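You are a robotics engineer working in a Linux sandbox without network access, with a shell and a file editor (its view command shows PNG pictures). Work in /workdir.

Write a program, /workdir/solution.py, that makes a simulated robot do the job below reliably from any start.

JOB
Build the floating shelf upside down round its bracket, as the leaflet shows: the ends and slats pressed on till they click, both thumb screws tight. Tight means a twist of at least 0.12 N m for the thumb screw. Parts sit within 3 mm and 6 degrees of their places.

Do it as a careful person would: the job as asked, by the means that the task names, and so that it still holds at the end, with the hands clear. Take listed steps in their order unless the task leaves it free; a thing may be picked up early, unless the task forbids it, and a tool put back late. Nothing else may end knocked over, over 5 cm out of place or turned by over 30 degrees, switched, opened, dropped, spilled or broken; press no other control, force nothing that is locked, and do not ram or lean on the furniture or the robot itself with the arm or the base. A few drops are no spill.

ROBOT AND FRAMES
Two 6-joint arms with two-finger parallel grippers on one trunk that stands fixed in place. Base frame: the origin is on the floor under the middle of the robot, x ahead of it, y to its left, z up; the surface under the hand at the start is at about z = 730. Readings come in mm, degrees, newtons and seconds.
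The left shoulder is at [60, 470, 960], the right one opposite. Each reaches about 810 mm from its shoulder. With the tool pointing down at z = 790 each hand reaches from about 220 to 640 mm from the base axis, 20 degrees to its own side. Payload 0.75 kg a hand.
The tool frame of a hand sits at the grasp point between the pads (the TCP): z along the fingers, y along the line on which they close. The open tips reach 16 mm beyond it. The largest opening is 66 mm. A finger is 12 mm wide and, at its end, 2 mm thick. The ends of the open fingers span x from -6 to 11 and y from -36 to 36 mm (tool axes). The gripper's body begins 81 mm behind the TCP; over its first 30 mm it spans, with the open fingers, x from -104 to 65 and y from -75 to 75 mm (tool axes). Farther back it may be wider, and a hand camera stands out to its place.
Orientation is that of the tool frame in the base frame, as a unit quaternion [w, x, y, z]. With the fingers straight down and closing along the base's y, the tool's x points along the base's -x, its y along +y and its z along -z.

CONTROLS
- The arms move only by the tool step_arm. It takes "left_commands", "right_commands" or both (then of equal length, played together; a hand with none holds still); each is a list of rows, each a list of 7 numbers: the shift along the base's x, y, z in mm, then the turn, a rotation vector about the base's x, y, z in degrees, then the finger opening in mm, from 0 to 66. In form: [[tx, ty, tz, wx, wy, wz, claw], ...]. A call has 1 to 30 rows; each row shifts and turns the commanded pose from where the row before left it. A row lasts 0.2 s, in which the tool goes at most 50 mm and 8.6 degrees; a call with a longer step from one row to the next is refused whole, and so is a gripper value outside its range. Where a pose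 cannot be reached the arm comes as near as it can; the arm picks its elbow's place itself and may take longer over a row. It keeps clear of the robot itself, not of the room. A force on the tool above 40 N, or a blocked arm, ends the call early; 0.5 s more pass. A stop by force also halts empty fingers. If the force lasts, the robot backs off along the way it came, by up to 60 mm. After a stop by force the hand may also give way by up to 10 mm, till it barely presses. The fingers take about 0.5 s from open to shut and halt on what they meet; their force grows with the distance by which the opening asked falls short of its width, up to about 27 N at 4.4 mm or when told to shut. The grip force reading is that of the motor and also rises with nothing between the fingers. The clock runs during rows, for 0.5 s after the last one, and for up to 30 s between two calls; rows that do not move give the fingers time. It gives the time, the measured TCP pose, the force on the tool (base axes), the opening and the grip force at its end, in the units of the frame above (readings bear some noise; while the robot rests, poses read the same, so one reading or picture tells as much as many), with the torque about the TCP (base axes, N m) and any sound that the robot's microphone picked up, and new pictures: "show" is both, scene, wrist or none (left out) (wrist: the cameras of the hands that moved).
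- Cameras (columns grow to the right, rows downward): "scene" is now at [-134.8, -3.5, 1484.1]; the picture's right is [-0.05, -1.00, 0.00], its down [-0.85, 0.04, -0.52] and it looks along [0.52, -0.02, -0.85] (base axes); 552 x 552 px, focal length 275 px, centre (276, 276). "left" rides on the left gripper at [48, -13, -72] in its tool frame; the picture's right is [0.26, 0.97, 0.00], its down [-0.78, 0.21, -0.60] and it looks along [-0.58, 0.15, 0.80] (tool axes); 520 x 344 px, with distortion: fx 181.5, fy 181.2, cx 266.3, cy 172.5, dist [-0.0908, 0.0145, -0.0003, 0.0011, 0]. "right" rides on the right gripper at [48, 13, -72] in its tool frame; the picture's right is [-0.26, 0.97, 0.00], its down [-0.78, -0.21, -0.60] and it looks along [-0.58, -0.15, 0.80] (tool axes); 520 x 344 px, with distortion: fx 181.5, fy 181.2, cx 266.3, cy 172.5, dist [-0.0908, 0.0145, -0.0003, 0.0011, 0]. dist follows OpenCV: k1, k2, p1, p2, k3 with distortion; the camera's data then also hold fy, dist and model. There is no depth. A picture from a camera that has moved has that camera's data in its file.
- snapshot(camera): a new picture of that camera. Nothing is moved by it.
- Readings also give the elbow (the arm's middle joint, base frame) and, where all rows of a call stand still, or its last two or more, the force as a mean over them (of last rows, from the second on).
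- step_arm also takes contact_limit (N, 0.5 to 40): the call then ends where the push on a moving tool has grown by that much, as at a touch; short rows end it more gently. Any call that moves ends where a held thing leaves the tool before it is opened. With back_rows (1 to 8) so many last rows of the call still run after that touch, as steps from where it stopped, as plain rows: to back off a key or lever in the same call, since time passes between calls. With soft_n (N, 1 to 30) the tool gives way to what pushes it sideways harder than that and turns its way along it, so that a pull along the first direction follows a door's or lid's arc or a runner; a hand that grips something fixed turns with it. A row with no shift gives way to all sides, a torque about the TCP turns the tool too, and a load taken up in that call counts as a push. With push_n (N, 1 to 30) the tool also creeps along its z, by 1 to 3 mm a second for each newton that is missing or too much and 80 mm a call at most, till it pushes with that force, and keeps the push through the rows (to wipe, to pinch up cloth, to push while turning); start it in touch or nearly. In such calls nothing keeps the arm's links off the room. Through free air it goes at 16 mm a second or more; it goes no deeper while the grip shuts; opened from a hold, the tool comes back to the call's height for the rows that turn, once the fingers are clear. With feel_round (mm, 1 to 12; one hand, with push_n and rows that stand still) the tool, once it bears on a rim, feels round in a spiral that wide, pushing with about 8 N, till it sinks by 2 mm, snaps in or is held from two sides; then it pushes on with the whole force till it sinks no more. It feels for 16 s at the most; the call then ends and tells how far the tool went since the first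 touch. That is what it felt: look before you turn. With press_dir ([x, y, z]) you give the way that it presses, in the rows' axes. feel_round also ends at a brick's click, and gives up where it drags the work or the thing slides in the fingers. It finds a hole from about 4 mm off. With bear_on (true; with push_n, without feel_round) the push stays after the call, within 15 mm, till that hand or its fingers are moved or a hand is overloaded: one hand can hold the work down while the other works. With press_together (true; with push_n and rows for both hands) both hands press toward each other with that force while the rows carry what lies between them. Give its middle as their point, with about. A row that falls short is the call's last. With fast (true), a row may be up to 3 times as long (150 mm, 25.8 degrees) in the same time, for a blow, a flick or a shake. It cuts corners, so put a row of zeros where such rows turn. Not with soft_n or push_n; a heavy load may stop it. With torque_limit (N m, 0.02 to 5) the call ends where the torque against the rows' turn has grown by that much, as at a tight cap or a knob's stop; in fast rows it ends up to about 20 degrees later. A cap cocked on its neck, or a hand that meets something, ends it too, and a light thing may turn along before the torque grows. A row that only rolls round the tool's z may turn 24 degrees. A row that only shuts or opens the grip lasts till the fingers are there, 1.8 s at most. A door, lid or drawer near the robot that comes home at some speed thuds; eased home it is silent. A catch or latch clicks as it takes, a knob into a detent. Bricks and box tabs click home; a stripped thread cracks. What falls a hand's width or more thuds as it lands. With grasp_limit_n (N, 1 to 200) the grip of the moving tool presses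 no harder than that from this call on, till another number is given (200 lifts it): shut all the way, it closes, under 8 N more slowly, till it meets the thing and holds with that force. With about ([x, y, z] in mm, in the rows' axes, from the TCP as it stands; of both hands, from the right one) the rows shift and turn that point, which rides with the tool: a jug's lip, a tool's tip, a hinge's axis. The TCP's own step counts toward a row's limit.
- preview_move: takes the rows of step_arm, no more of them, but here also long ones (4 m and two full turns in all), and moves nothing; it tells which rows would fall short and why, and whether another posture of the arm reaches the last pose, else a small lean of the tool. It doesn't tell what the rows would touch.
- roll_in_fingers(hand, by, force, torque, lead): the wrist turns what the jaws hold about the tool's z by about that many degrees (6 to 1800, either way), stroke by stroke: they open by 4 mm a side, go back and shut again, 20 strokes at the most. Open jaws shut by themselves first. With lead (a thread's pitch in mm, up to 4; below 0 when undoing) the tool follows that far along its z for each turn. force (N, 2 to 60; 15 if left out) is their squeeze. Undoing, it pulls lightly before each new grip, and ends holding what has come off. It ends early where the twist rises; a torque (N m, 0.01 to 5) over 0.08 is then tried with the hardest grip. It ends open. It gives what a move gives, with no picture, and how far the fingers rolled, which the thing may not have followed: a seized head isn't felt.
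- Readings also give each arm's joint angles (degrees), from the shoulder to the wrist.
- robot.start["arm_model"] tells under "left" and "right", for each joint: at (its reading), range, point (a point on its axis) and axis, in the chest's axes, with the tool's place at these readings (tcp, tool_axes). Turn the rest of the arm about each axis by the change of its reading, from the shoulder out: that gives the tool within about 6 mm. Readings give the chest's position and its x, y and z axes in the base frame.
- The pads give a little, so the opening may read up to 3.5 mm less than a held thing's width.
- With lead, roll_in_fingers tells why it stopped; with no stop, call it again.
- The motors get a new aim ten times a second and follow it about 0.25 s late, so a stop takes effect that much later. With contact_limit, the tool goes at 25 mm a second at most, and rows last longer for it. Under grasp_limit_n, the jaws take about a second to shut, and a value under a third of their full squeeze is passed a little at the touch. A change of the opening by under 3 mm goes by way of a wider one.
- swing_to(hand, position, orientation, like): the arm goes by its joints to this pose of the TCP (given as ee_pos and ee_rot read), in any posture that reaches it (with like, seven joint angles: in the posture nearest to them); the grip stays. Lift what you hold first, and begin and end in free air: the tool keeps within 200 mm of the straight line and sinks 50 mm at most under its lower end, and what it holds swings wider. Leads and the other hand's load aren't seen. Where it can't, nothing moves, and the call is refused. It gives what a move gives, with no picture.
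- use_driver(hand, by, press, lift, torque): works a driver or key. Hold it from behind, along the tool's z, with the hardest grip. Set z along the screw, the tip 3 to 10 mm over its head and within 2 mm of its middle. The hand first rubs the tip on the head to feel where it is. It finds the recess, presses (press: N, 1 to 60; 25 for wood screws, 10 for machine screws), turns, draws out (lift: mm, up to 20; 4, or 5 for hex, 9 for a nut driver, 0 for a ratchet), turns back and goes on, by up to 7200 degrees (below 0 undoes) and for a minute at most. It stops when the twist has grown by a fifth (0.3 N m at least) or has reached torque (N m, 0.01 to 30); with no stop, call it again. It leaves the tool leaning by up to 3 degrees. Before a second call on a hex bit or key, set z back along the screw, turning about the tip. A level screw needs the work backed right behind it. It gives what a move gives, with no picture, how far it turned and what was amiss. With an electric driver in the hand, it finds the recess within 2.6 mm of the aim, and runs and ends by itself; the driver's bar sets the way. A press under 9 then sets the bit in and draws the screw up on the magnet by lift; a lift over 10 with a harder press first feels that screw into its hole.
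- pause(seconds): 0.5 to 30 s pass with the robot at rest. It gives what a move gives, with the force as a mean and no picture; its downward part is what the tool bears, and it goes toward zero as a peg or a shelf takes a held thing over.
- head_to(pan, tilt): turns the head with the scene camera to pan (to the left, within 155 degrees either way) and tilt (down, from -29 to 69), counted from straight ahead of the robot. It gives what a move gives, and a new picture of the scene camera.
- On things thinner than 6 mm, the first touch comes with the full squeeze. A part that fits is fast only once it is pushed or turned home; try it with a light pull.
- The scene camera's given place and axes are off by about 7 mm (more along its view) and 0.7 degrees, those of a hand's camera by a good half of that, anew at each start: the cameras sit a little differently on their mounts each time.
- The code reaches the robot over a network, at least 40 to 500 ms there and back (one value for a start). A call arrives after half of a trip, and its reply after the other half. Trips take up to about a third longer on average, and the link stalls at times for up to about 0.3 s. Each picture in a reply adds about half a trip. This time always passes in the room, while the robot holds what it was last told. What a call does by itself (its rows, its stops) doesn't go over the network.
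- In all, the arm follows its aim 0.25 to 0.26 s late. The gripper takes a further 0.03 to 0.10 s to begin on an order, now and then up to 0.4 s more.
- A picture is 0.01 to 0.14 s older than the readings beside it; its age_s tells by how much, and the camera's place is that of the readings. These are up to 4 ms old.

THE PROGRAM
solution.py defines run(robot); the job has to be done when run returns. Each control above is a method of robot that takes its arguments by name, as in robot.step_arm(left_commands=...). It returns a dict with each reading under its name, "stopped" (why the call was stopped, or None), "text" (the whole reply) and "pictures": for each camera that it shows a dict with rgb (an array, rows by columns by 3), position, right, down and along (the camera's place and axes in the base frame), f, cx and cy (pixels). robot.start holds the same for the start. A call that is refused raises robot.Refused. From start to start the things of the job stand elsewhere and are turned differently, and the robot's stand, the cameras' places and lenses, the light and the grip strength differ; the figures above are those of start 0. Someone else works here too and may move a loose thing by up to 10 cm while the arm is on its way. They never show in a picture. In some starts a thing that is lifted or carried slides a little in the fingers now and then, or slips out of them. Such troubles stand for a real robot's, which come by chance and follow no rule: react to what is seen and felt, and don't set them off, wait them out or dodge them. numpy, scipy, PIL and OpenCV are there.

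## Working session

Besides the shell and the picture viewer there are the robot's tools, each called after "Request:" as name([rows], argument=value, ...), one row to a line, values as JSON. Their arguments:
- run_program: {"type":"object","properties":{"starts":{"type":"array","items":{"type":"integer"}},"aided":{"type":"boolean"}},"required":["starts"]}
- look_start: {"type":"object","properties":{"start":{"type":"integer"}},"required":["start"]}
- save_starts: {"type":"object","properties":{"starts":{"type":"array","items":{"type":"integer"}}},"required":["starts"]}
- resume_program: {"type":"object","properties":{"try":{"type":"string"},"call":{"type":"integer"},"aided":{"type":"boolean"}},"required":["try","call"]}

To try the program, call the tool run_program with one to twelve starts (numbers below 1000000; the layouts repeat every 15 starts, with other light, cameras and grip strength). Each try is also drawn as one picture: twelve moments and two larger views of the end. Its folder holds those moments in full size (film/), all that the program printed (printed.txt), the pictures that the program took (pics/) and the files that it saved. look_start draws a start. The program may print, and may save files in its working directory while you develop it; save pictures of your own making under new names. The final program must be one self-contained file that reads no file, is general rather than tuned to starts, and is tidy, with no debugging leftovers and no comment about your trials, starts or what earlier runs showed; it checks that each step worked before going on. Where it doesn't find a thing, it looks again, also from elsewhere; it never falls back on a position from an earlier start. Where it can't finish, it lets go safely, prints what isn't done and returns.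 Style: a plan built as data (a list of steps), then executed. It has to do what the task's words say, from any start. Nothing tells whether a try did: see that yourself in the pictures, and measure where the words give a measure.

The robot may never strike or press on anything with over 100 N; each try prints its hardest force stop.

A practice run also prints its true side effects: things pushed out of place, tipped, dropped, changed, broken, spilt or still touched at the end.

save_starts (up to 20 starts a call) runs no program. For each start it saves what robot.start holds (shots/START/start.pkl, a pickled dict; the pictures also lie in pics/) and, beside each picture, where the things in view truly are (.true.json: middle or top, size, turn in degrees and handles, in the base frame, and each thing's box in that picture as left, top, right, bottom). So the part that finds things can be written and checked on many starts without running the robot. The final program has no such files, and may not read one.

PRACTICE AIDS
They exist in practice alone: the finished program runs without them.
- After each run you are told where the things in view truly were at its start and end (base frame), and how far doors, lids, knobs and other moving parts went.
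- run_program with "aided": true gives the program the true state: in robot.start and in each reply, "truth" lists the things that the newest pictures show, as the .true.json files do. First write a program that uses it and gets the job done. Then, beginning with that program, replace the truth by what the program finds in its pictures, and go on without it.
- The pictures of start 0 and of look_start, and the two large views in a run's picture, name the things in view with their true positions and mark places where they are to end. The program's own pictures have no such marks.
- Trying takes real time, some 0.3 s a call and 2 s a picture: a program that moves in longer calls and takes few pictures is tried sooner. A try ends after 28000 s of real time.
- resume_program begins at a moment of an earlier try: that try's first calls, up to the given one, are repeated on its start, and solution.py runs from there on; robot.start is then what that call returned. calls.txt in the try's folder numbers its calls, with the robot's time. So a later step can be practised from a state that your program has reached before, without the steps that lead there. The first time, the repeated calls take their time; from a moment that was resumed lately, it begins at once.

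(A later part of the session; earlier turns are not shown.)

```bash
cd /workdir; cat src/f_* src/g_*
```

```text
# ---------------------------------------------------------------- moving an arm

FULL_OPENING = 66.0
ROWS_PER_CALL = 30
PLAY = np.array([0.09, 1.1, 0.3, 0.12, 0.1, 0.06])
STIFFNESS = np.array([3000, 3900, 6000, 2700, 2700, 2000])
# How wrong the readings may be: six joint angles, the shoulder's place and tilt, and a
# passing error at the tool that is forgotten as the arm moves on.
ERROR_SPREAD = np.array([1.3, 0.2, 0.4, 2.2, 1.6, 2.2, 14, 14, 4, 0.2, 0.25, 0.4, 0.4, 0.5, 0.1, 0.1, 0.1])
PASSING = slice(11, 17)


class Trouble(Exception):
    """A step did not work as planned."""


def tool_reading(reply, hand):
    w, x, y, z = reply[hand + "_ee_rot"]
    return pose(Rotation.from_quat([x, y, z, w]).as_matrix(), reply[hand + "_ee_pos"])


def camera_reading(picture):
    return pose(squared(np.stack([picture["right"], picture["down"], picture["along"]], 1)), picture["position"])


class Arm:
    """One arm. Poses that go in and out are true ones: the readings' errors are allowed for."""

    def __init__(self, robot, hand):
        self.robot, self.hand, self.other = robot, hand, None
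        self.forget()
        self.mount = Link(inverse(tool_reading(robot.start, hand)) @ camera_reading(robot.start["pictures"][hand]))
        self.joints, self.held, self.clicks = None, None, 0
        self.reply = robot.start
        self.read(robot.start)
        self.start_afresh()
        self.command[:3, :3], self.opening = DOWN[:3, :3], FULL_OPENING

    def forget(self):
        self.errors, self.doubt = np.zeros(len(ERROR_SPREAD)), np.diag(ERROR_SPREAD ** 2)

    def true_pose(self, joints, errors=None):
        errors = self.errors if errors is None else errors
        return self.footing(errors) @ forward(self.hand, joints + errors[:6]) @ twist(errors[PASSING])

    def footing(self, errors):
        return shift(*shoulder(self.hand)) @ twist(np.r_[errors[6:11], 0]) @ shift(*-shoulder(self.hand))

    def joints_for(self, target, near=None):
        plain = inverse(self.footing(self.errors)) @ target @ inverse(twist(self.errors[PASSING]))
        return solve(self.hand, plain, near) - self.errors[:6]

    @property
    def pose(self):
        return self.link.value

    @property
    def torque(self):
        return np.array(self.reply[self.hand + "_ft_torque"])

    def read(self, reply):
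        sign = -SIDES[self.hand]
        rough = np.delete(reply[self.hand + "_joint angles"], 2) * (sign, 1, 1, sign, 1, sign)
        joints = solve(self.hand, tool_reading(reply, self.hand), rough)
        joints = rough if np.isnan(joints).any() else joints
        if self.joints is not None:
            keep = np.ones(len(ERROR_SPREAD))
            keep[PASSING] = np.exp(-norm(joints - self.joints) / 40)
            self.errors = self.errors * keep
            self.doubt = self.doubt * np.outer(keep, keep) + np.diag(ERROR_SPREAD ** 2 * (1 - keep ** 2))
        self.joints, self.link = joints, Link(self.true_pose(joints))
        self.width, self.squeeze = reply[self.hand + "_gripper_width"], reply[self.hand + "_grip_force"]

    def call(self, control, **options):
        try:
            self.reply = getattr(self.robot, control)(**options)
        except self.robot.Refused as refusal:
            self.start_afresh()
            raise Trouble(f"a move of the {self.hand} arm was refused: {refusal}") from refusal
        self.read(self.reply)
        self.other.read(self.reply)
        self.clicks += len(re.findall(r"snap|click", "".join(re.findall(r"heard:.*", self.reply["text"]))))
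        return self.reply

    def error_rates(self):
        here = self.true_pose(self.joints)
        return np.array([gap(here, self.true_pose(self.joints, self.errors + step * 0.01)) * 100
                         for step in np.eye(len(self.errors))]).T

    def spread(self):
        """How far the tool may be from where it is thought to be."""
        rates = self.error_rates()
        return np.linalg.cholesky(rates @ self.doubt @ rates.T + np.diag([0.1, 0.1, 0.1, 0.04, 0.04, 0.04]) ** 2)

    def learn(self, doubt):
        """Takes in where a picture has put the tool's link, and the covariance left by that picture."""
        rates, spread = self.error_rates(), self.spread()
        before = spread @ spread.T
        gain = self.doubt @ rates.T @ np.linalg.inv(before)
        self.errors = self.errors + gain @ gap(self.true_pose(self.joints), self.pose)
        self.doubt = self.doubt - gain @ (before - doubt) @ gain.T

    def send(self, aims, rest=0, **options):
        """Commands these joint angles, one row each, then some rows of rest."""
        rows, sag = [], np.nan_to_num(solve(self.hand, self.command, self.aim) - self.aim)
        for self.aim in aims:
            here, last = forward(self.hand, self.aim + sag), self.command
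            step = np.r_[here[:3, 3] - last[:3, 3], vector_of(here @ inverse(last))]
            rolls = not step[:3].round(1).any() and norm(np.cross(step[3:], last[:3, 2])) < 0.1
            count = int(max(norm(step[:3]) / 49, norm(step[3:]) / (23 if rolls else 8.5))) + 1
            step = np.r_[(step[:3] / count).round(1), (step[3:] / count).round(2)]
            rows += [[*map(float, step), self.opening]] * count
            self.command = pose(rotation_of(step[3:] * count) @ last[:3, :3], last[:3, 3] + step[:3] * count)
        rows += [[0.0] * 6 + [float(self.opening)]] * rest
        for first in range(0, len(rows), ROWS_PER_CALL):
            reply = self.call("step_arm", **{self.hand + "_commands": rows[first:first + ROWS_PER_CALL]}, **options)
            if reply["stopped"] or "out of reach" in reply["text"]:
                self.start_afresh()
                raise Trouble(f"the {self.hand} arm was stopped: {reply['stopped'] or 'it does not reach'}")

    def start_afresh(self):
        """Takes the commanded pose to be the measured one."""
        self.aim, self.wound, self.command = self.joints, np.zeros(6), forward(self.hand, self.joints)

    def pin_command(self):
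        """In free air, makes the commanded pose exactly what it is thought to be."""
        x, y, z, w = Rotation.from_matrix(self.command[:3, :3]).as_quat()
        self.call("swing_to", hand=self.hand, position=self.command[:3, 3].tolist(), orientation=[w, x, y, z],
                  like=list(self.reply[self.hand + "_joint angles"]))

    def relax(self):
        """Eases each joint into the middle of its play, where the shaking of a roll does not move it."""
        self.send(list(np.linspace(self.aim, self.joints, 7)[1:]))

    def roll_to(self, angle, stride=20.0, **options):
        """Turns the last joint alone."""
        angles = np.linspace(self.aim[5], angle, int(abs(angle - self.aim[5]) / stride) + 2)[1:]
        self.send([np.r_[self.aim[:5], each] for each in angles], **options)

    def follow(self, path, rest=0, push=None, **options):
        """Goes through these joint angles, leading each joint by the play that its friction takes up.

        With push, a force and a torque about the tool, the joints' springs are wound up to give it.
        """
        if np.isnan(path).any():
            raise Trouble(f"the {self.hand} arm does not reach")
        aims, lean = [], ((self.aim - self.wound - self.joints) / PLAY).clip(-1, 1)
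        self.wound = np.zeros(6)
        if push is not None:
            self.wound = jacobian(self.hand, path[-1]).T @ (push * np.repeat([np.degrees(1), 1], 3)) / STIFFNESS
        start = since = self.joints
        for last, joints in zip([self.joints, *path], path):
            since = np.where((joints - last) * lean < 0, last, since)
            lean = (lean + (joints - last) / 0.15).clip(-1, 1)
            lean[1] = 1 if self.wound[1] > 0 else lean[1]
            aims.append(joints + lean * PLAY + self.wound)
        self.send(aims, rest, **options)
        if push is None:
            slid, lead = (abs(lean) == 1) & ((self.joints - since) * lean > 0.12), self.aim - self.joints
            trust = min(0.3 + abs(self.joints - start).max() / 10, 1)
            self.aim = self.aim + trust * (np.where(slid, lean * PLAY, lead.clip(-PLAY, PLAY)) - lead)

    def through(self, tools, **options):
        """Goes through some poses, one row for each."""
        path = [self.joints]
        for tool in tools:
            path.append(self.joints_for(tool, path[-1]))
        self.follow(path[1:], **options)

    def glide(self, target, stride=8.0, **options):
        """Goes straight to a pose, by about a stride's length in each row."""
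        step = gap(self.pose, target)
        count = int(max(norm(step[:3]) / stride, norm(step[3:]) / (stride / 2))) + 1
        self.through([between(self.pose, target, (k + 1) / count) for k in range(count)], **options)

    def miss(self, target, lever=50.0):
        """How far points that lie a lever's length from the tool are from where they should be."""
        step = gap(self.pose, target)
        return np.hypot(norm(step[:3]), lever * np.radians(norm(step[3:])))

    def go(self, target, within=2.5, stride=8.0, lever=50.0, tries=4):
        """Goes straight to a pose and corrects till it is near enough. Tells whether it got there."""
        for _ in range(tries):
            if self.miss(target, lever) < within:
                break
            self.glide(target, stride, rest=int(self.miss(target) > 12))
        return self.miss(target, lever) < within

    def grip(self, opening, **options):
        self.opening = float(np.clip(opening, 0, FULL_OPENING))
        self.send([], rest=2, **options)
# ---------------------------------------------------------------- what is known about the bench

MOUNT_SPREAD = (2, 2, 7, 0.4, 0.4, 0.4)
PINCH = shift(3.5, 0, 10)


class Part:
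    """A part that lies on the bench (on nothing), is held (on an arm) or rides on the panel.

    While it is held it has a grasp, and a refuge where it can be left. Once it is seen to sit in its
    place it has a seat, and once it has clicked or is tight it is fast. A misfit has to be set in anew.
    """

    grow = -0.1

    def __init__(self, name, shape, place=np.eye(4)):
        self.name, self.shape, self.link, self.on = name, shape, Link(place), None
        self.grasp, self.refuge, self.misfit = None, None, False
        self.found, self.seat, self.fast, self.turned, self.absences = False, None, False, False, 0

    @property
    def chain(self):
        return (self.link,) if self.on is None else (self.on.link, self.link)

    @property
    def pose(self):
        return end_of(self.chain)

    @property
    def middle(self):
        return carry(self.pose, (self.shape.low + self.shape.high) / 2)

    @property
    def length(self):
        return self.pose[:3, np.argmax(self.shape.high - self.shape.low)]

    @property
    def seen_before(self):
        return self.pose[:3, 3].any()

    def put(self, place, on=None):
        self.on, self.found, self.absences = on, True, 0
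        self.link.value = place if on is None else inverse(on.link.value) @ place

    def lose(self):
        """Keeps the pose only as the place from which to search."""
        self.put(self.pose)
        self.found, self.seat, self.fast = False, None, False

    def level_spread(self, side, angle, height=0.0, lean=0.0):
        """A spread in the plane of the bench."""
        return seen_from(inverse(self.pose) @ shift(*self.middle), (side, side, height, lean, lean, angle))

    def loose_spread(self, size):
        """A spread for a part that is not held. Unless it rests on a face, it may lean and rise too."""
        leans = all(norm(self.pose[2, :3] - face[2, :3]) > 1e-4 for face, _ in RESTS[self.shape])
        return self.level_spread(size, size, 0.4 * size * leans, 0.4 * size * leans)

    def held_spread(self, size):
        """A spread between the fingers, where a part slides and swings more than it twists."""
        spread = np.array([size, 0.2, size, 0.4 + self.grasp.droop * size, 1.5 * size, 0.4])
        return seen_from(inverse(self.link.value) @ PINCH, spread)

    def square_to_pads(self, share=1.0):
        """Takes a held part to lie flat and in the middle between the pads."""
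        now, meant = inverse(self.link.value) @ PINCH, self.grasp.pose @ PINCH
        closing = meant[:3, 1]
        swing = np.degrees(np.cross(now[:3, 1], closing)) * (0 if self.grasp.droop else share)
        place = now[:3, 3] + closing * (closing @ (meant - now)[:3, 3]) * share
        self.link.value = PINCH @ inverse(pose(rotation_of(swing) @ now[:3, :3], place))


def fingers_of(arm):
    return [Body(FINGER, [arm.link, Link(finger_pose(side, arm.width))], 1.0) for side in (-1, 1)]


class Bench:
    """The arms, the board with its block for the screws, and the parts."""

    def __init__(self, robot):
        self.robot, self.random, self.surveyed, self.target = robot, np.random.default_rng(0), False, None
        self.kit = [Part(name, shape) for name, shape, count in KIT for _ in range(count)]
        self.board, self.block, self.panel = Part("board", BOARD), Part("block", BLOCK), self.kit[0]
        self.left, self.right = self.arms = [Arm(robot, hand) for hand in SIDES]
        self.left.other, self.right.other = self.right, self.left
        self.leg, self.failed_legs, self.searches, self.tries, self.knocked = None, [], 0, collections.Counter(), False

    @property
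    def trunk(self):
        """The pose of the robot's own stand, as the arms' errors put it."""
        left, right = (arm.errors[6:9] for arm in self.arms)
        return shift(*(left + right) / 2) @ turn(Z, np.degrees((right - left)[0] / 940))

    @property
    def parts(self):
        return [part for part in self.kit if part.found and (self.panel.found or part.on is not self.panel)]

    @property
    def bodies(self):
        return [body for body in (self.board, self.block, *self.parts) if body.found and self.board.found]

    @property
    def clicks(self):
        return self.left.clicks + self.right.clicks

    def with_riders(self, part):
        return [body for body in self.bodies if part.link in body.chain]

    def missing(self, name=None):
        return [part for part in self.kit if not part.found and name in (None, part.name)]

    def loose(self, name=None):
        """The parts that are still to be taken."""
        return [part for part in self.parts if part is not self.panel and part.seat is None
                and not isinstance(part.on, Arm) and name in (None, part.name)]

    def unsteady(self):
        """The loose parts, and the ribs as long as no spar holds them."""
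        seated = [part for part in self.parts if part.seat is not None]
        return self.loose() + seated * all(part.shape is RIB for part in seated)

    def part_in(self, seat):
        return next((part for part in self.kit if part.seat is seat), None)

    def view(self, arm):
        picture = self.robot.snapshot(camera=arm.hand)["pictures"][arm.hand]
        fingers = fingers_of(arm) + (fingers_of(arm.other) if arm.other.held else [])
        return View(picture, [arm.link, arm.mount], self.bodies, fingers)

    def calibrate_camera(self, arm):
        """Finds where the camera sits on the hand, from the edges of the fingers."""
        views = []
        for opening in (10, 30, FULL_OPENING):
            arm.grip(opening)
            views.append(self.view(arm))
            views[-1].bodies = views[-1].fingers
        Fit(views, None, {arm.mount: MOUNT_SPREAD}).seek().refine((2.0, 1.3, 0.8))

    def look(self, arm, sought=None, view=None):
        """Corrects the arm and the parts by a new picture. Sought parts (part: spread) may be far off."""
        view, sought = view or self.view(arm), sought or {}
        spreads = {arm.link: arm.spread()}
        spreads.update({body.link: body.level_spread(0.5, 0.4) for body in self.bodies[1:] if body.on is None})
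        spreads.update({part.link: spread for part, spread in sought.items()})
        if arm.held:
            self.check_hold(view, arm.held)
        fit = Fit([view], [body for body in self.bodies if body is not arm.held], spreads)
        if norm(spreads[arm.link][3:]).max() > 0.4:
            fit.seek([arm.link], [body for body in fit.bodies if body not in sought])
        for part in sought:
            fit.seek([part.link], self.with_riders(part))
        arm.learn(fit.refine().doubt(arm.link))
        self.count_absences(view)
        return view

    def count_absences(self, view):
        """Counts for each unsteady part the pictures in a row that should show it well and do not."""
        for part in self.unsteady():
            if norm(part.middle - view.pose[:3, 3]) < 300:
                share, count = agreement([view], part)
                if count > 0.15 * len(part.shape.points):
                    part.absences = 0 if share > 0.42 else part.absences + (share < 0.3)

    @staticmethod
    def check_hold(view, part):
        """Follows a part in the fingers, and takes it to have slid only if that fits clearly better."""
        part.square_to_pads(0.5)
        before = part.link.value
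        Fit([view], [part], {part.link: part.held_spread(0.25)}).refine()
        for size, doubtful in ((2.5, 1.0), (5.0, 0.55)):
            kept, (score, count) = part.link.value, agreement([view], part)
            if score < doubtful:
                part.link.value = before
                Fit([view], [part], {part.link: part.held_spread(size)}).seek()
                Fit([view], [part], {part.link: part.held_spread(0.4)}).refine()
                if agreement([view], part)[0] < score + max(0.02 * size, 5 / (count + 1)):
                    part.link.value = kept

    def refit(self, view, part, spread):
        """Seeks a part farther off, and moves it only if that fits clearly better. Tells whether it did."""
        bodies, kept = self.with_riders(part), part.link.value
        score = agreement([view], *bodies)[0]
        Fit([view], bodies, {part.link: spread}).seek().refine()
        if agreement([view], *bodies)[0] < score + 0.06:
            part.link.value = kept
        return part.link.value is not kept

    def check(self, arm, part, size=1.3):
        """Looks at a part, which may have been pushed."""
        view, bodies = self.look(arm, {part: part.loose_spread(size)}), self.with_riders(part)
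        if self.refit(view, part, part.level_spread(9, 3)):
            view = self.look(arm, {part: part.loose_spread(1.3)})
        share, count = agreement([view], part)
        if max(share, agreement([view], *bodies)[0]) < 0.36 and count > 0.1 * len(part.shape.points):
            part.lose()
            raise Trouble(f"the {part.name} is not where it was")
        return view
```

```bash
cd /workdir; cat src/j_*; cat src/i2_*
```

```text
# ---------------------------------------------------------------- taking, carrying and leaving parts

EASY_LEG, DETOUR_COST = 7.0, 1.5


def outward(arm, place):
    """The level direction from an arm's shoulder to a pose. Joints have the least play that way."""
    return unit((place[:3, 3] - shoulder(arm.hand)) * (1, 1, 0))


def load(arm, force, point):
    """The force and torque at the tool that make a force at some point."""
    return np.r_[force, np.cross(point - arm.pose[:3, 3], force)]


def tool_for(arm, place):
    return place @ inverse(arm.held.link.value)


def holds(arm, width):
    return abs(arm.width + 1.2 - width) < min(2.5, width / 2)


def take_hold(arm, part, grasp, refuge):
    part.put(part.pose, arm)
    arm.held, part.grasp, part.refuge, part.misfit = part, grasp, refuge, False
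    part.square_to_pads()


def pick(bench, arm, part, grasp):
    """Shuts the fingers on a part, after a look from the side and two on the way down."""
    park(bench, arm.other)
    look_from(bench, arm, part.middle, not_along(part.length))
    bench.check(arm, part, 3)
    away = Z - 0.2 * outward(arm, part.pose)
    travel(bench, arm, moved(part.pose @ grasp.pose, 65 * away), 12)
    bench.check(arm, part, 0.7)
    arm.opening = opening_for(bench, part.pose @ grasp.pose, grasp.width, part, part)[0]
    arm.glide(moved(part.pose @ grasp.pose, 30 * Z + 2 * away), rest=1)
    bench.check(arm, part, 0.5)
    target = part.pose @ grasp.pose
    bench.knocked |= Stop(bench, part, part.pose).brushes(grasp)
    for height in (18, 6, 0):
        arm.glide(moved(target, height * Z), 5)
    arm.go(target, grasp.within, 4, tries=6)
    say('at', part.name, gap(target, arm.pose))
    arm.grip(0)
    say('width', arm.width, arm.squeeze)
    if not holds(arm, grasp.width):
        let_go(bench, arm)
        raise Trouble(f"the fingers missed the {part.name}")
    in_bush = part.shape is SCREW and part.on is bench.panel
    take_hold(arm, part, grasp, part.pose)
    if in_bush:
        back_out(arm)


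def back_out(arm):
    """Turns the held screw back while it is raised a little, for the thread of its bush may have caught it."""
    screw = arm.held
    tools = [tool_for(arm, screw.pose @ shift(z=angle / 15) @ turn(Z, angle)) for angle in range(3, 37, 3)]
    if tools := list(itertools.takewhile(lambda tool: strain(arm, tool) < np.inf, tools)):
        arm.through(tools, rest=1)
    say('back out', len(tools), tru(arm, 'screw', 'panel'))


def let_go(bench, arm, on=None):
    """Opens the fingers no wider than they need, draws them off, and only then opens them wide."""
    part, arm.held = arm.held, None
    if part is bench.panel:
        part.put(shift(*part.pose[:2, 3], BOARD_Z) @ turn(Z, heading(part.pose)))
    elif part:
        part.put(part.pose, on)
    arm.grip(opening_for(bench, arm.pose, arm.width + 1.2, part, part)[0] if part else arm.width + 10)
    arm.glide(moved(arm.pose, 45 * Z), 6)
    arm.grip(FULL_OPENING)


def lift(bench, arm):
    arm.glide(moved(arm.pose, 60 * Z), 8, rest=1)
    return bench.look(arm)


def check_grip(part, view):
    """Gives up a hold in which a part has swung or slid far. Setting it down brings it back."""
    share, count = agreement([view], part)
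    if share < 0.35 and count > 80:
        part.link.value = inverse(part.grasp.pose)
        raise Trouble(f"the {part.name} has shifted in the fingers")


def hand_over(bench, taker, grasp, place, refuge):
    """Has the other hand hold its part at a pose in the air, and takes it from there."""
    giver, part = taker.other, taker.other.held
    travel(bench, giver, tool_for(giver, place), 8)
    bench.look(giver)
    taker.opening = FULL_OPENING
    travel(bench, taker, part.pose @ grasp.pose @ shift(z=-STAND_OFF), 12)
    for back, size in ((70, 4), (35, 2), (18, 1.2)):
        taker.glide(part.pose @ grasp.pose @ shift(z=-back), 8, rest=1)
        view = bench.look(taker, {part: seen_from(grasp.pose @ PINCH, np.repeat([size, 0.6 * size], 3))})
        taker.opening = min(grasp.width + 16, FULL_OPENING) if back < 70 else FULL_OPENING
    if agreement([view], part)[0] < 0.4:
        raise Trouble(f"the {part.name} is not seen well in the {giver.hand} hand")
    target = part.pose @ grasp.pose
    taker.glide(target, 4)
    taker.go(target, 2, 4)
    say('at', part.name, gap(target, taker.pose))
    taker.grip(0)
    if not holds(taker, grasp.width):
        raise Trouble(f"the {taker.hand} hand missed the {part.name}")
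    giver.held = None
    take_hold(taker, part, grasp, refuge)
    giver.grip(opening_for(bench, giver.pose, giver.width + 1.2, part, part)[0])
    giver.glide(giver.pose @ shift(z=-STAND_OFF), 8)
    park(bench, giver)
    bench.look(taker)


def set_out(bench, leg):
    """Gets a part off the bench and into the hand of a leg."""
    part, arm, grasp, bench.leg = leg.start.part, leg.arm, leg.grasp, leg
    say('LEG', part.name, leg.cost, arm.hand, type(leg.start).__name__, gap(np.eye(4), grasp.pose).round(), leg.goal.place[:3, 3], heading(leg.goal.place))
    if isinstance(leg.start, Passing):
        _, given, place = leg.start.ways[bench.arms.index(arm), GRASPS[part.shape].index(grasp)]
        pick(bench, arm.other, part, given)
        check_grip(part, lift(bench, arm.other))
        hand_over(bench, arm, grasp, place, leg.goal.place)
    else:
        pick(bench, arm, part, grasp)
        check_grip(part, lift(bench, arm))
    if bench.knocked:
        confirm_panel(bench, arm.other)


def put_down(bench, arm, place):
    """Sets the held part down lightly, and looks where it has come to lie."""
    part, away = arm.held, Z - 0.15 * outward(arm, place)
    if part.shape is SCREW and (hole := hole_near(bench, place[:3, 3])):
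        stand_screw(bench, arm, hole, place)
        return
    travel(bench, arm, tool_for(arm, moved(place, 50 * away)), 12)
    for height in (25, 10, 3):
        bench.look(arm)
        arm.glide(tool_for(arm, moved(place, height * away)), 5)
    for _ in range(3):
        height = part.pose[2, 3] - place[2, 3]
        arm.through([tool_for(arm, moved(place, height * Z))] * 2, push=load(arm, -2 * Z, part.middle))
        if part.pose[2, 3] - place[2, 3] > height - 0.8:
            break
    aside = (part.pose - place)[:3, 3] * (1, 1, 0)
    let_go(bench, arm)
    part.put(moved(place, aside))
    bench.check(arm, part, 1.8)


def starts_of(bench, part):
    """The ways to get hold of a part: as it lies, or else by way of the other hand."""
    start = Stop(bench, part, part.pose)
    yield start
    yield Passing(start)


def in_zone(part, zone):
    return any(body.shape.clearance(carry(inverse(body.pose) @ part.pose, part.shape.points)).min() < 0 for body in zone)


def way_out(bench, part, zone):
    """A leg that takes a part to a free spot outside a zone, which is a list of bodies."""
    return next((leg for start in starts_of(bench, part) if (leg := best_detour(start, zone)).arm), None)


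def move(bench, leg):
    set_out(bench, leg)
    put_down(bench, leg.arm, leg.goal.place)


def clear(bench, zone, parts):
    """Carries off those of some parts that lie in a zone and can be moved. Tells whether there were any."""
    count = 0
    for part in parts:
        if in_zone(part, zone) and (leg := way_out(bench, part, zone)):
            move(bench, leg)
            count += 1
    return count > 0


def make_room(bench, part):
    """Carries off the loose things that keep the hands from a part. Tells whether there were any."""
    alone, others = Stop(bench, part, part.pose), [other for other in bench.loose() if other is not part]
    alone.apart = alone.apart + others
    for _, grasp in sorted(ranked(alone, 0) + ranked(alone, 1), key=lambda choice: choice[0])[:10]:
        if clear(bench, [Body(HAND_ZONE, [Link(part.pose @ grasp.pose)])], others):
            return True
    return False


def best_route(bench, parts, goals):
    """The first leg of the best way to one of some stops: straight, by a free spot, or from hand to hand."""
    for starts in zip(*[starts_of(bench, part) for part in parts]):
        leg = Leg(np.inf)
        if isinstance(starts[0], Stop) or parts[0].shape is SCREW:
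            for start, goal in itertools.product(starts, goals):
                leg = cheapest([leg, best_leg(start, goal, leg.cost)])
        if leg.cost > EASY_LEG:
            detour = cheapest(best_detour(start, [], goals) for start in starts)
            leg = cheapest([leg, detour._replace(cost=detour.cost + DETOUR_COST)])
        if leg.arm:
            return leg
    return Leg(np.inf)


def fetch(bench, name, seat, lift_by=0.0):
    """Gets a loose part into a hand that reaches its seat. Gives the arm, and the seat turned to suit."""
    for _ in range(5):
        parts = bench.loose(name)
        seats, zone = alike(parts[0].shape, seat), [Body(parts[0].shape.surround(8), [bench.panel.link, Link(seat)])]
        clear(bench, zone, [part for part in bench.loose() if part.name != name])
        first = [part for part in parts if in_zone(part, zone)] or [part for part in parts if tilt(part.pose) > 60]
        for group in (first[:1], parts):
            goals = [Stop(bench, (group or parts)[0], bench.panel.pose @ each, True, lift_by) for each in seats]
            if (leg := best_route(bench, group, goals)).arm:
                break
        else:
            if any(make_room(bench, part) for part in parts):
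                continue
            for part in parts:
                part.lose()
            raise Trouble(f"no hand can bring the {name} to its place")
        set_out(bench, leg)
        if leg.goal in goals:
            return leg.arm, seats[goals.index(leg.goal)]
        put_down(bench, leg.arm, leg.goal.place)
    raise Trouble(f"the {name} did not get to its place")


def drag(bench, target):
    """Slides the panel over the board toward a pose."""
    panel = bench.panel
    leg = best_leg(Stop(bench, panel, panel.pose), Stop(bench, panel, target, lift=80))
    if leg.arm is None:
        raise Trouble("no hand can slide the panel")
    arm, bench.leg = leg.arm, leg
    pick(bench, arm, panel, leg.grasp)
    goal = tool_for(arm, target)
    goal[2, 3] = arm.pose[2, 3]
    arm.glide(goal, 5, rest=2)
    arm.glide(moved(goal, (goal - arm.pose)[:3, 3] * (0.7, 0.7, 0)), 2, rest=2)
    let_go(bench, arm)
    bench.check(arm, panel, 3)
# ---------------------------------------------------------------- where to look from

STATIONS = [*itertools.product((-170, 160), (-300, -90, 140, 340), [20]), *((-10, y, 20) for y in range(-390, 420, 200))]


def look_from(bench, arm, point, dislike, distance=200.0, slope=50.0, ahead=48.0):
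    """Takes a hand to where its camera sees a point, and tells whether the arm reaches any such place.

    Dislike gives a cost for each level direction of view. The line of sight falls at about that slope,
    and lies that many degrees ahead of the fingers. It is longer than that distance only if it must be.
    """
    azimuths, slopes, longer = np.array(list(itertools.product(range(0, 360, 15), range(40, 100, 10), (0, 50)))).T
    tools = np.array([turn(Z, a) @ turn(Y, s + ahead - 90) @ DOWN for a, s in zip(azimuths, slopes)])
    sights = arm.mount.value[:3, 3] + np.outer(distance + longer, rotation_of(-ahead * Y) @ Z)
    tools[:, :3, 3] = point - np.einsum("nij,nj->ni", tools[:, :3, :3], sights)
    directions = np.c_[np.cos(np.radians(azimuths)), np.sin(np.radians(azimuths)), 0 * azimuths]
    costs = (0.3 * strain(arm, tools) + dislike(directions) + ((slopes - slope) / 25) ** 2 + longer / 8
             + np.nan_to_num(norm(arm.joints_for(tools) - arm.joints)) / 200)
    for k in np.argsort(costs)[:np.isfinite(costs).sum()]:
        points = carry(tools[k], OPEN_HAND)
        if room(bench, points) > 20 and points[:, 2].min() > BOARD_Z + 55:
            park(bench, arm.other)
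            arm.opening = FULL_OPENING
            travel(bench, arm, tools[k], 15)
            return True
    return False


def not_along(direction):
    """Dislikes looking along a direction."""
    return lambda directions: 4 * (directions @ direction) ** 2


def toward(direction):
    """Likes looking in a direction."""
    return lambda directions: -3 * directions @ direction


def arm_near(bench, point):
    return bench.left if point[1] > 0 else bench.right


def find_board(bench):
    """Finds the board and the panel with the head's camera, which is turned elsewhere if it fails."""
    board, panel = bench.board, bench.panel
    board.found = False
    for arm in bench.arms:
        park(bench, arm)
        arm.pin_command()
    if panel.found:
        bench.left.call("head_to", pan=bench.random.uniform(-20, 20), tilt=bench.random.uniform(50, 65))
    picture = bench.robot.snapshot(camera="scene")["pictures"]["scene"]
    view = View(picture, [Link(camera_reading(picture))], [])
    chart = Chart([view], (150, 900, -800, 800), 4)
    anywhere = np.ones(chart.grid.shape[:2], bool)
    panel.put(chart.matches(PANEL, shift(z=BOARD_Z), range(0, 360, 2), anywhere, 1)[0][1])
    under = (abs(chart.grid - panel.pose[:2, 3]) < (150, 250)).all(-1)
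    board.put(chart.matches(STOCKED, shift(z=BOARD_Z), range(-25, 26), under, 1)[0][1])
    view.bodies = [Body(STOCKED, board.chain), panel]
    Fit([view], None, {body.link: (4, 4, 0, 0, 0, 1) for body in (board, panel)}).seek().refine()
    say('scene', board.pose[:3, 3], heading(board.pose), panel.pose[:3, 3], agreement([view], panel))
    if agreement([view], panel)[0] < 0.5:
        raise Trouble("the head's camera does not show the panel")


def calibrate(bench, arm):
    """Has a hand find its camera's place, and then its own from three pictures of the panel."""
    side, shots, board, panel = SIDES[arm.hand], [], bench.board, bench.panel
    for way, aside in ((-side * Y, 60), (unit(X - side * Y), 130), (X, 60)):
        point = carry(panel.pose, (-40, aside * side, 0)) + bench.random.uniform(-15, 15, 3)
        if look_from(bench, arm, point, toward(way), 250, 60, 30):
            if not shots:
                bench.calibrate_camera(arm)
            shots.append((arm.joints, arm.link, bench.view(arm)))
    before = board.link.value, panel.link.value
    for order in itertools.permutations(shots):
        arm.forget()
        board.link.value, panel.link.value = before
        for arm.joints, arm.link, view in order:
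            arm.link.value = arm.true_pose(arm.joints)
            bench.look(arm, {board: board.level_spread(3, 0.7)}, view)
        arm.read(arm.reply)
        if min((agreement([view], panel)[0] for *_, view in shots), default=0) > 0.55:
            return
    raise Trouble(f"the {arm.hand} hand's pictures do not fit the panel")


def get_bearings(bench):
    """Finds the board and the panel, and how wrong each arm's readings are."""
    find_board(bench)
    for arm in bench.arms:
        calibrate(bench, arm)
    bench.block.put(bench.board.pose @ BLOCK_PLACE)
    bench.surveyed = True


def overview(bench):
    """Pictures from above the whole board, never twice from the same places."""
    views, stations = [], carry(bench.board.pose, STATIONS + bench.random.uniform(-20, 20, np.shape(STATIONS)))
    for arm in sorted(bench.arms, key=lambda arm: abs(arm.pose[1, 3])):
        points = [point for point in stations if arm_near(bench, point) is arm]
        while points:
            point = points.pop(np.argmin(norm(points - arm.pose[:3, 3])))
            if look_from(bench, arm, point, not_along(Y), 260, 75, 15):
                views.append(bench.look(arm))
    bench.block.put(bench.board.pose @ BLOCK_PLACE)
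    Fit(views, [bench.block], {bench.block.link: bench.block.level_spread(3, 1)}).seek().refine()
    say('block', gap(bench.board.pose @ BLOCK_PLACE, bench.block.pose), agreement(views, bench.block))
    return views


def close_ups(bench, point, distance, arm=None):
    """Pictures of a point from three sides."""
    arm, ways = arm or arm_near(bench, point), ring(0, 0, 0, 1, 3) @ rotation_of(Z * bench.random.uniform(0, 120))
    return [bench.look(arm) for way in ways if look_from(bench, arm, point, toward(way), distance, 55, 27)]


def confirm_panel(bench, arm=None):
    """Looks the panel over after a knock. A push along its length hardly shows, so such pushes are tried out."""
    panel, shape, bench.knocked = bench.panel, assembly(bench), False
    views = close_ups(bench, panel.middle, 260, arm)
    for view in views:
        view.bodies = [body for body in view.bodies if panel.link not in body.chain]
    trials = [Part(panel.name, shape, panel.pose @ shift(y=y)) for y in range(-120, 121, 20)]
    scores = [try_out(views, trial, (6, 2)) - norm((trial.pose - panel.pose)[:3, 3]) / 1500 for trial in trials] if views else []
    say('confirm', np.round(scores, 2))
    if max(scores, default=1) < 0.35:
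        panel.lose()
        raise Trouble("the panel is not where it was")
    if scores:
        panel.put(trials[np.argmax(scores)].pose)


def search(bench, views, area):
    """Takes up the missing parts that some views show, after a closer look where they leave a doubt."""
    for name, point in find_parts(bench, views, area) if views else ():
        if bench.missing(name) and all(norm(part.middle - point) > 20 for part in bench.loose(name)):
            views = close_ups(bench, point, 180 if name == "thumb screw" else 230)
            if views and name == "thumb screw":
                find_screw(bench, views, point)
            elif views:
                find_parts(bench, views, around(point, 220))


def find_missing(bench):
    """Looks for each missing part round the place where it was last seen, and then all over the bench."""
    for part in bench.missing():
        if not part.found and part.seen_before:
            point = np.r_[part.middle[:2], BOARD_Z + 15]
            search(bench, close_ups(bench, point, 270), around(point, 260))
    if bench.missing():
        search(bench, overview(bench), surveyed_area(bench))
    bench.searches = bench.searches + 1 if bench.missing() else 0
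    if bench.missing():
        raise Trouble("not found: " + ", ".join(part.name for part in bench.missing()))
```

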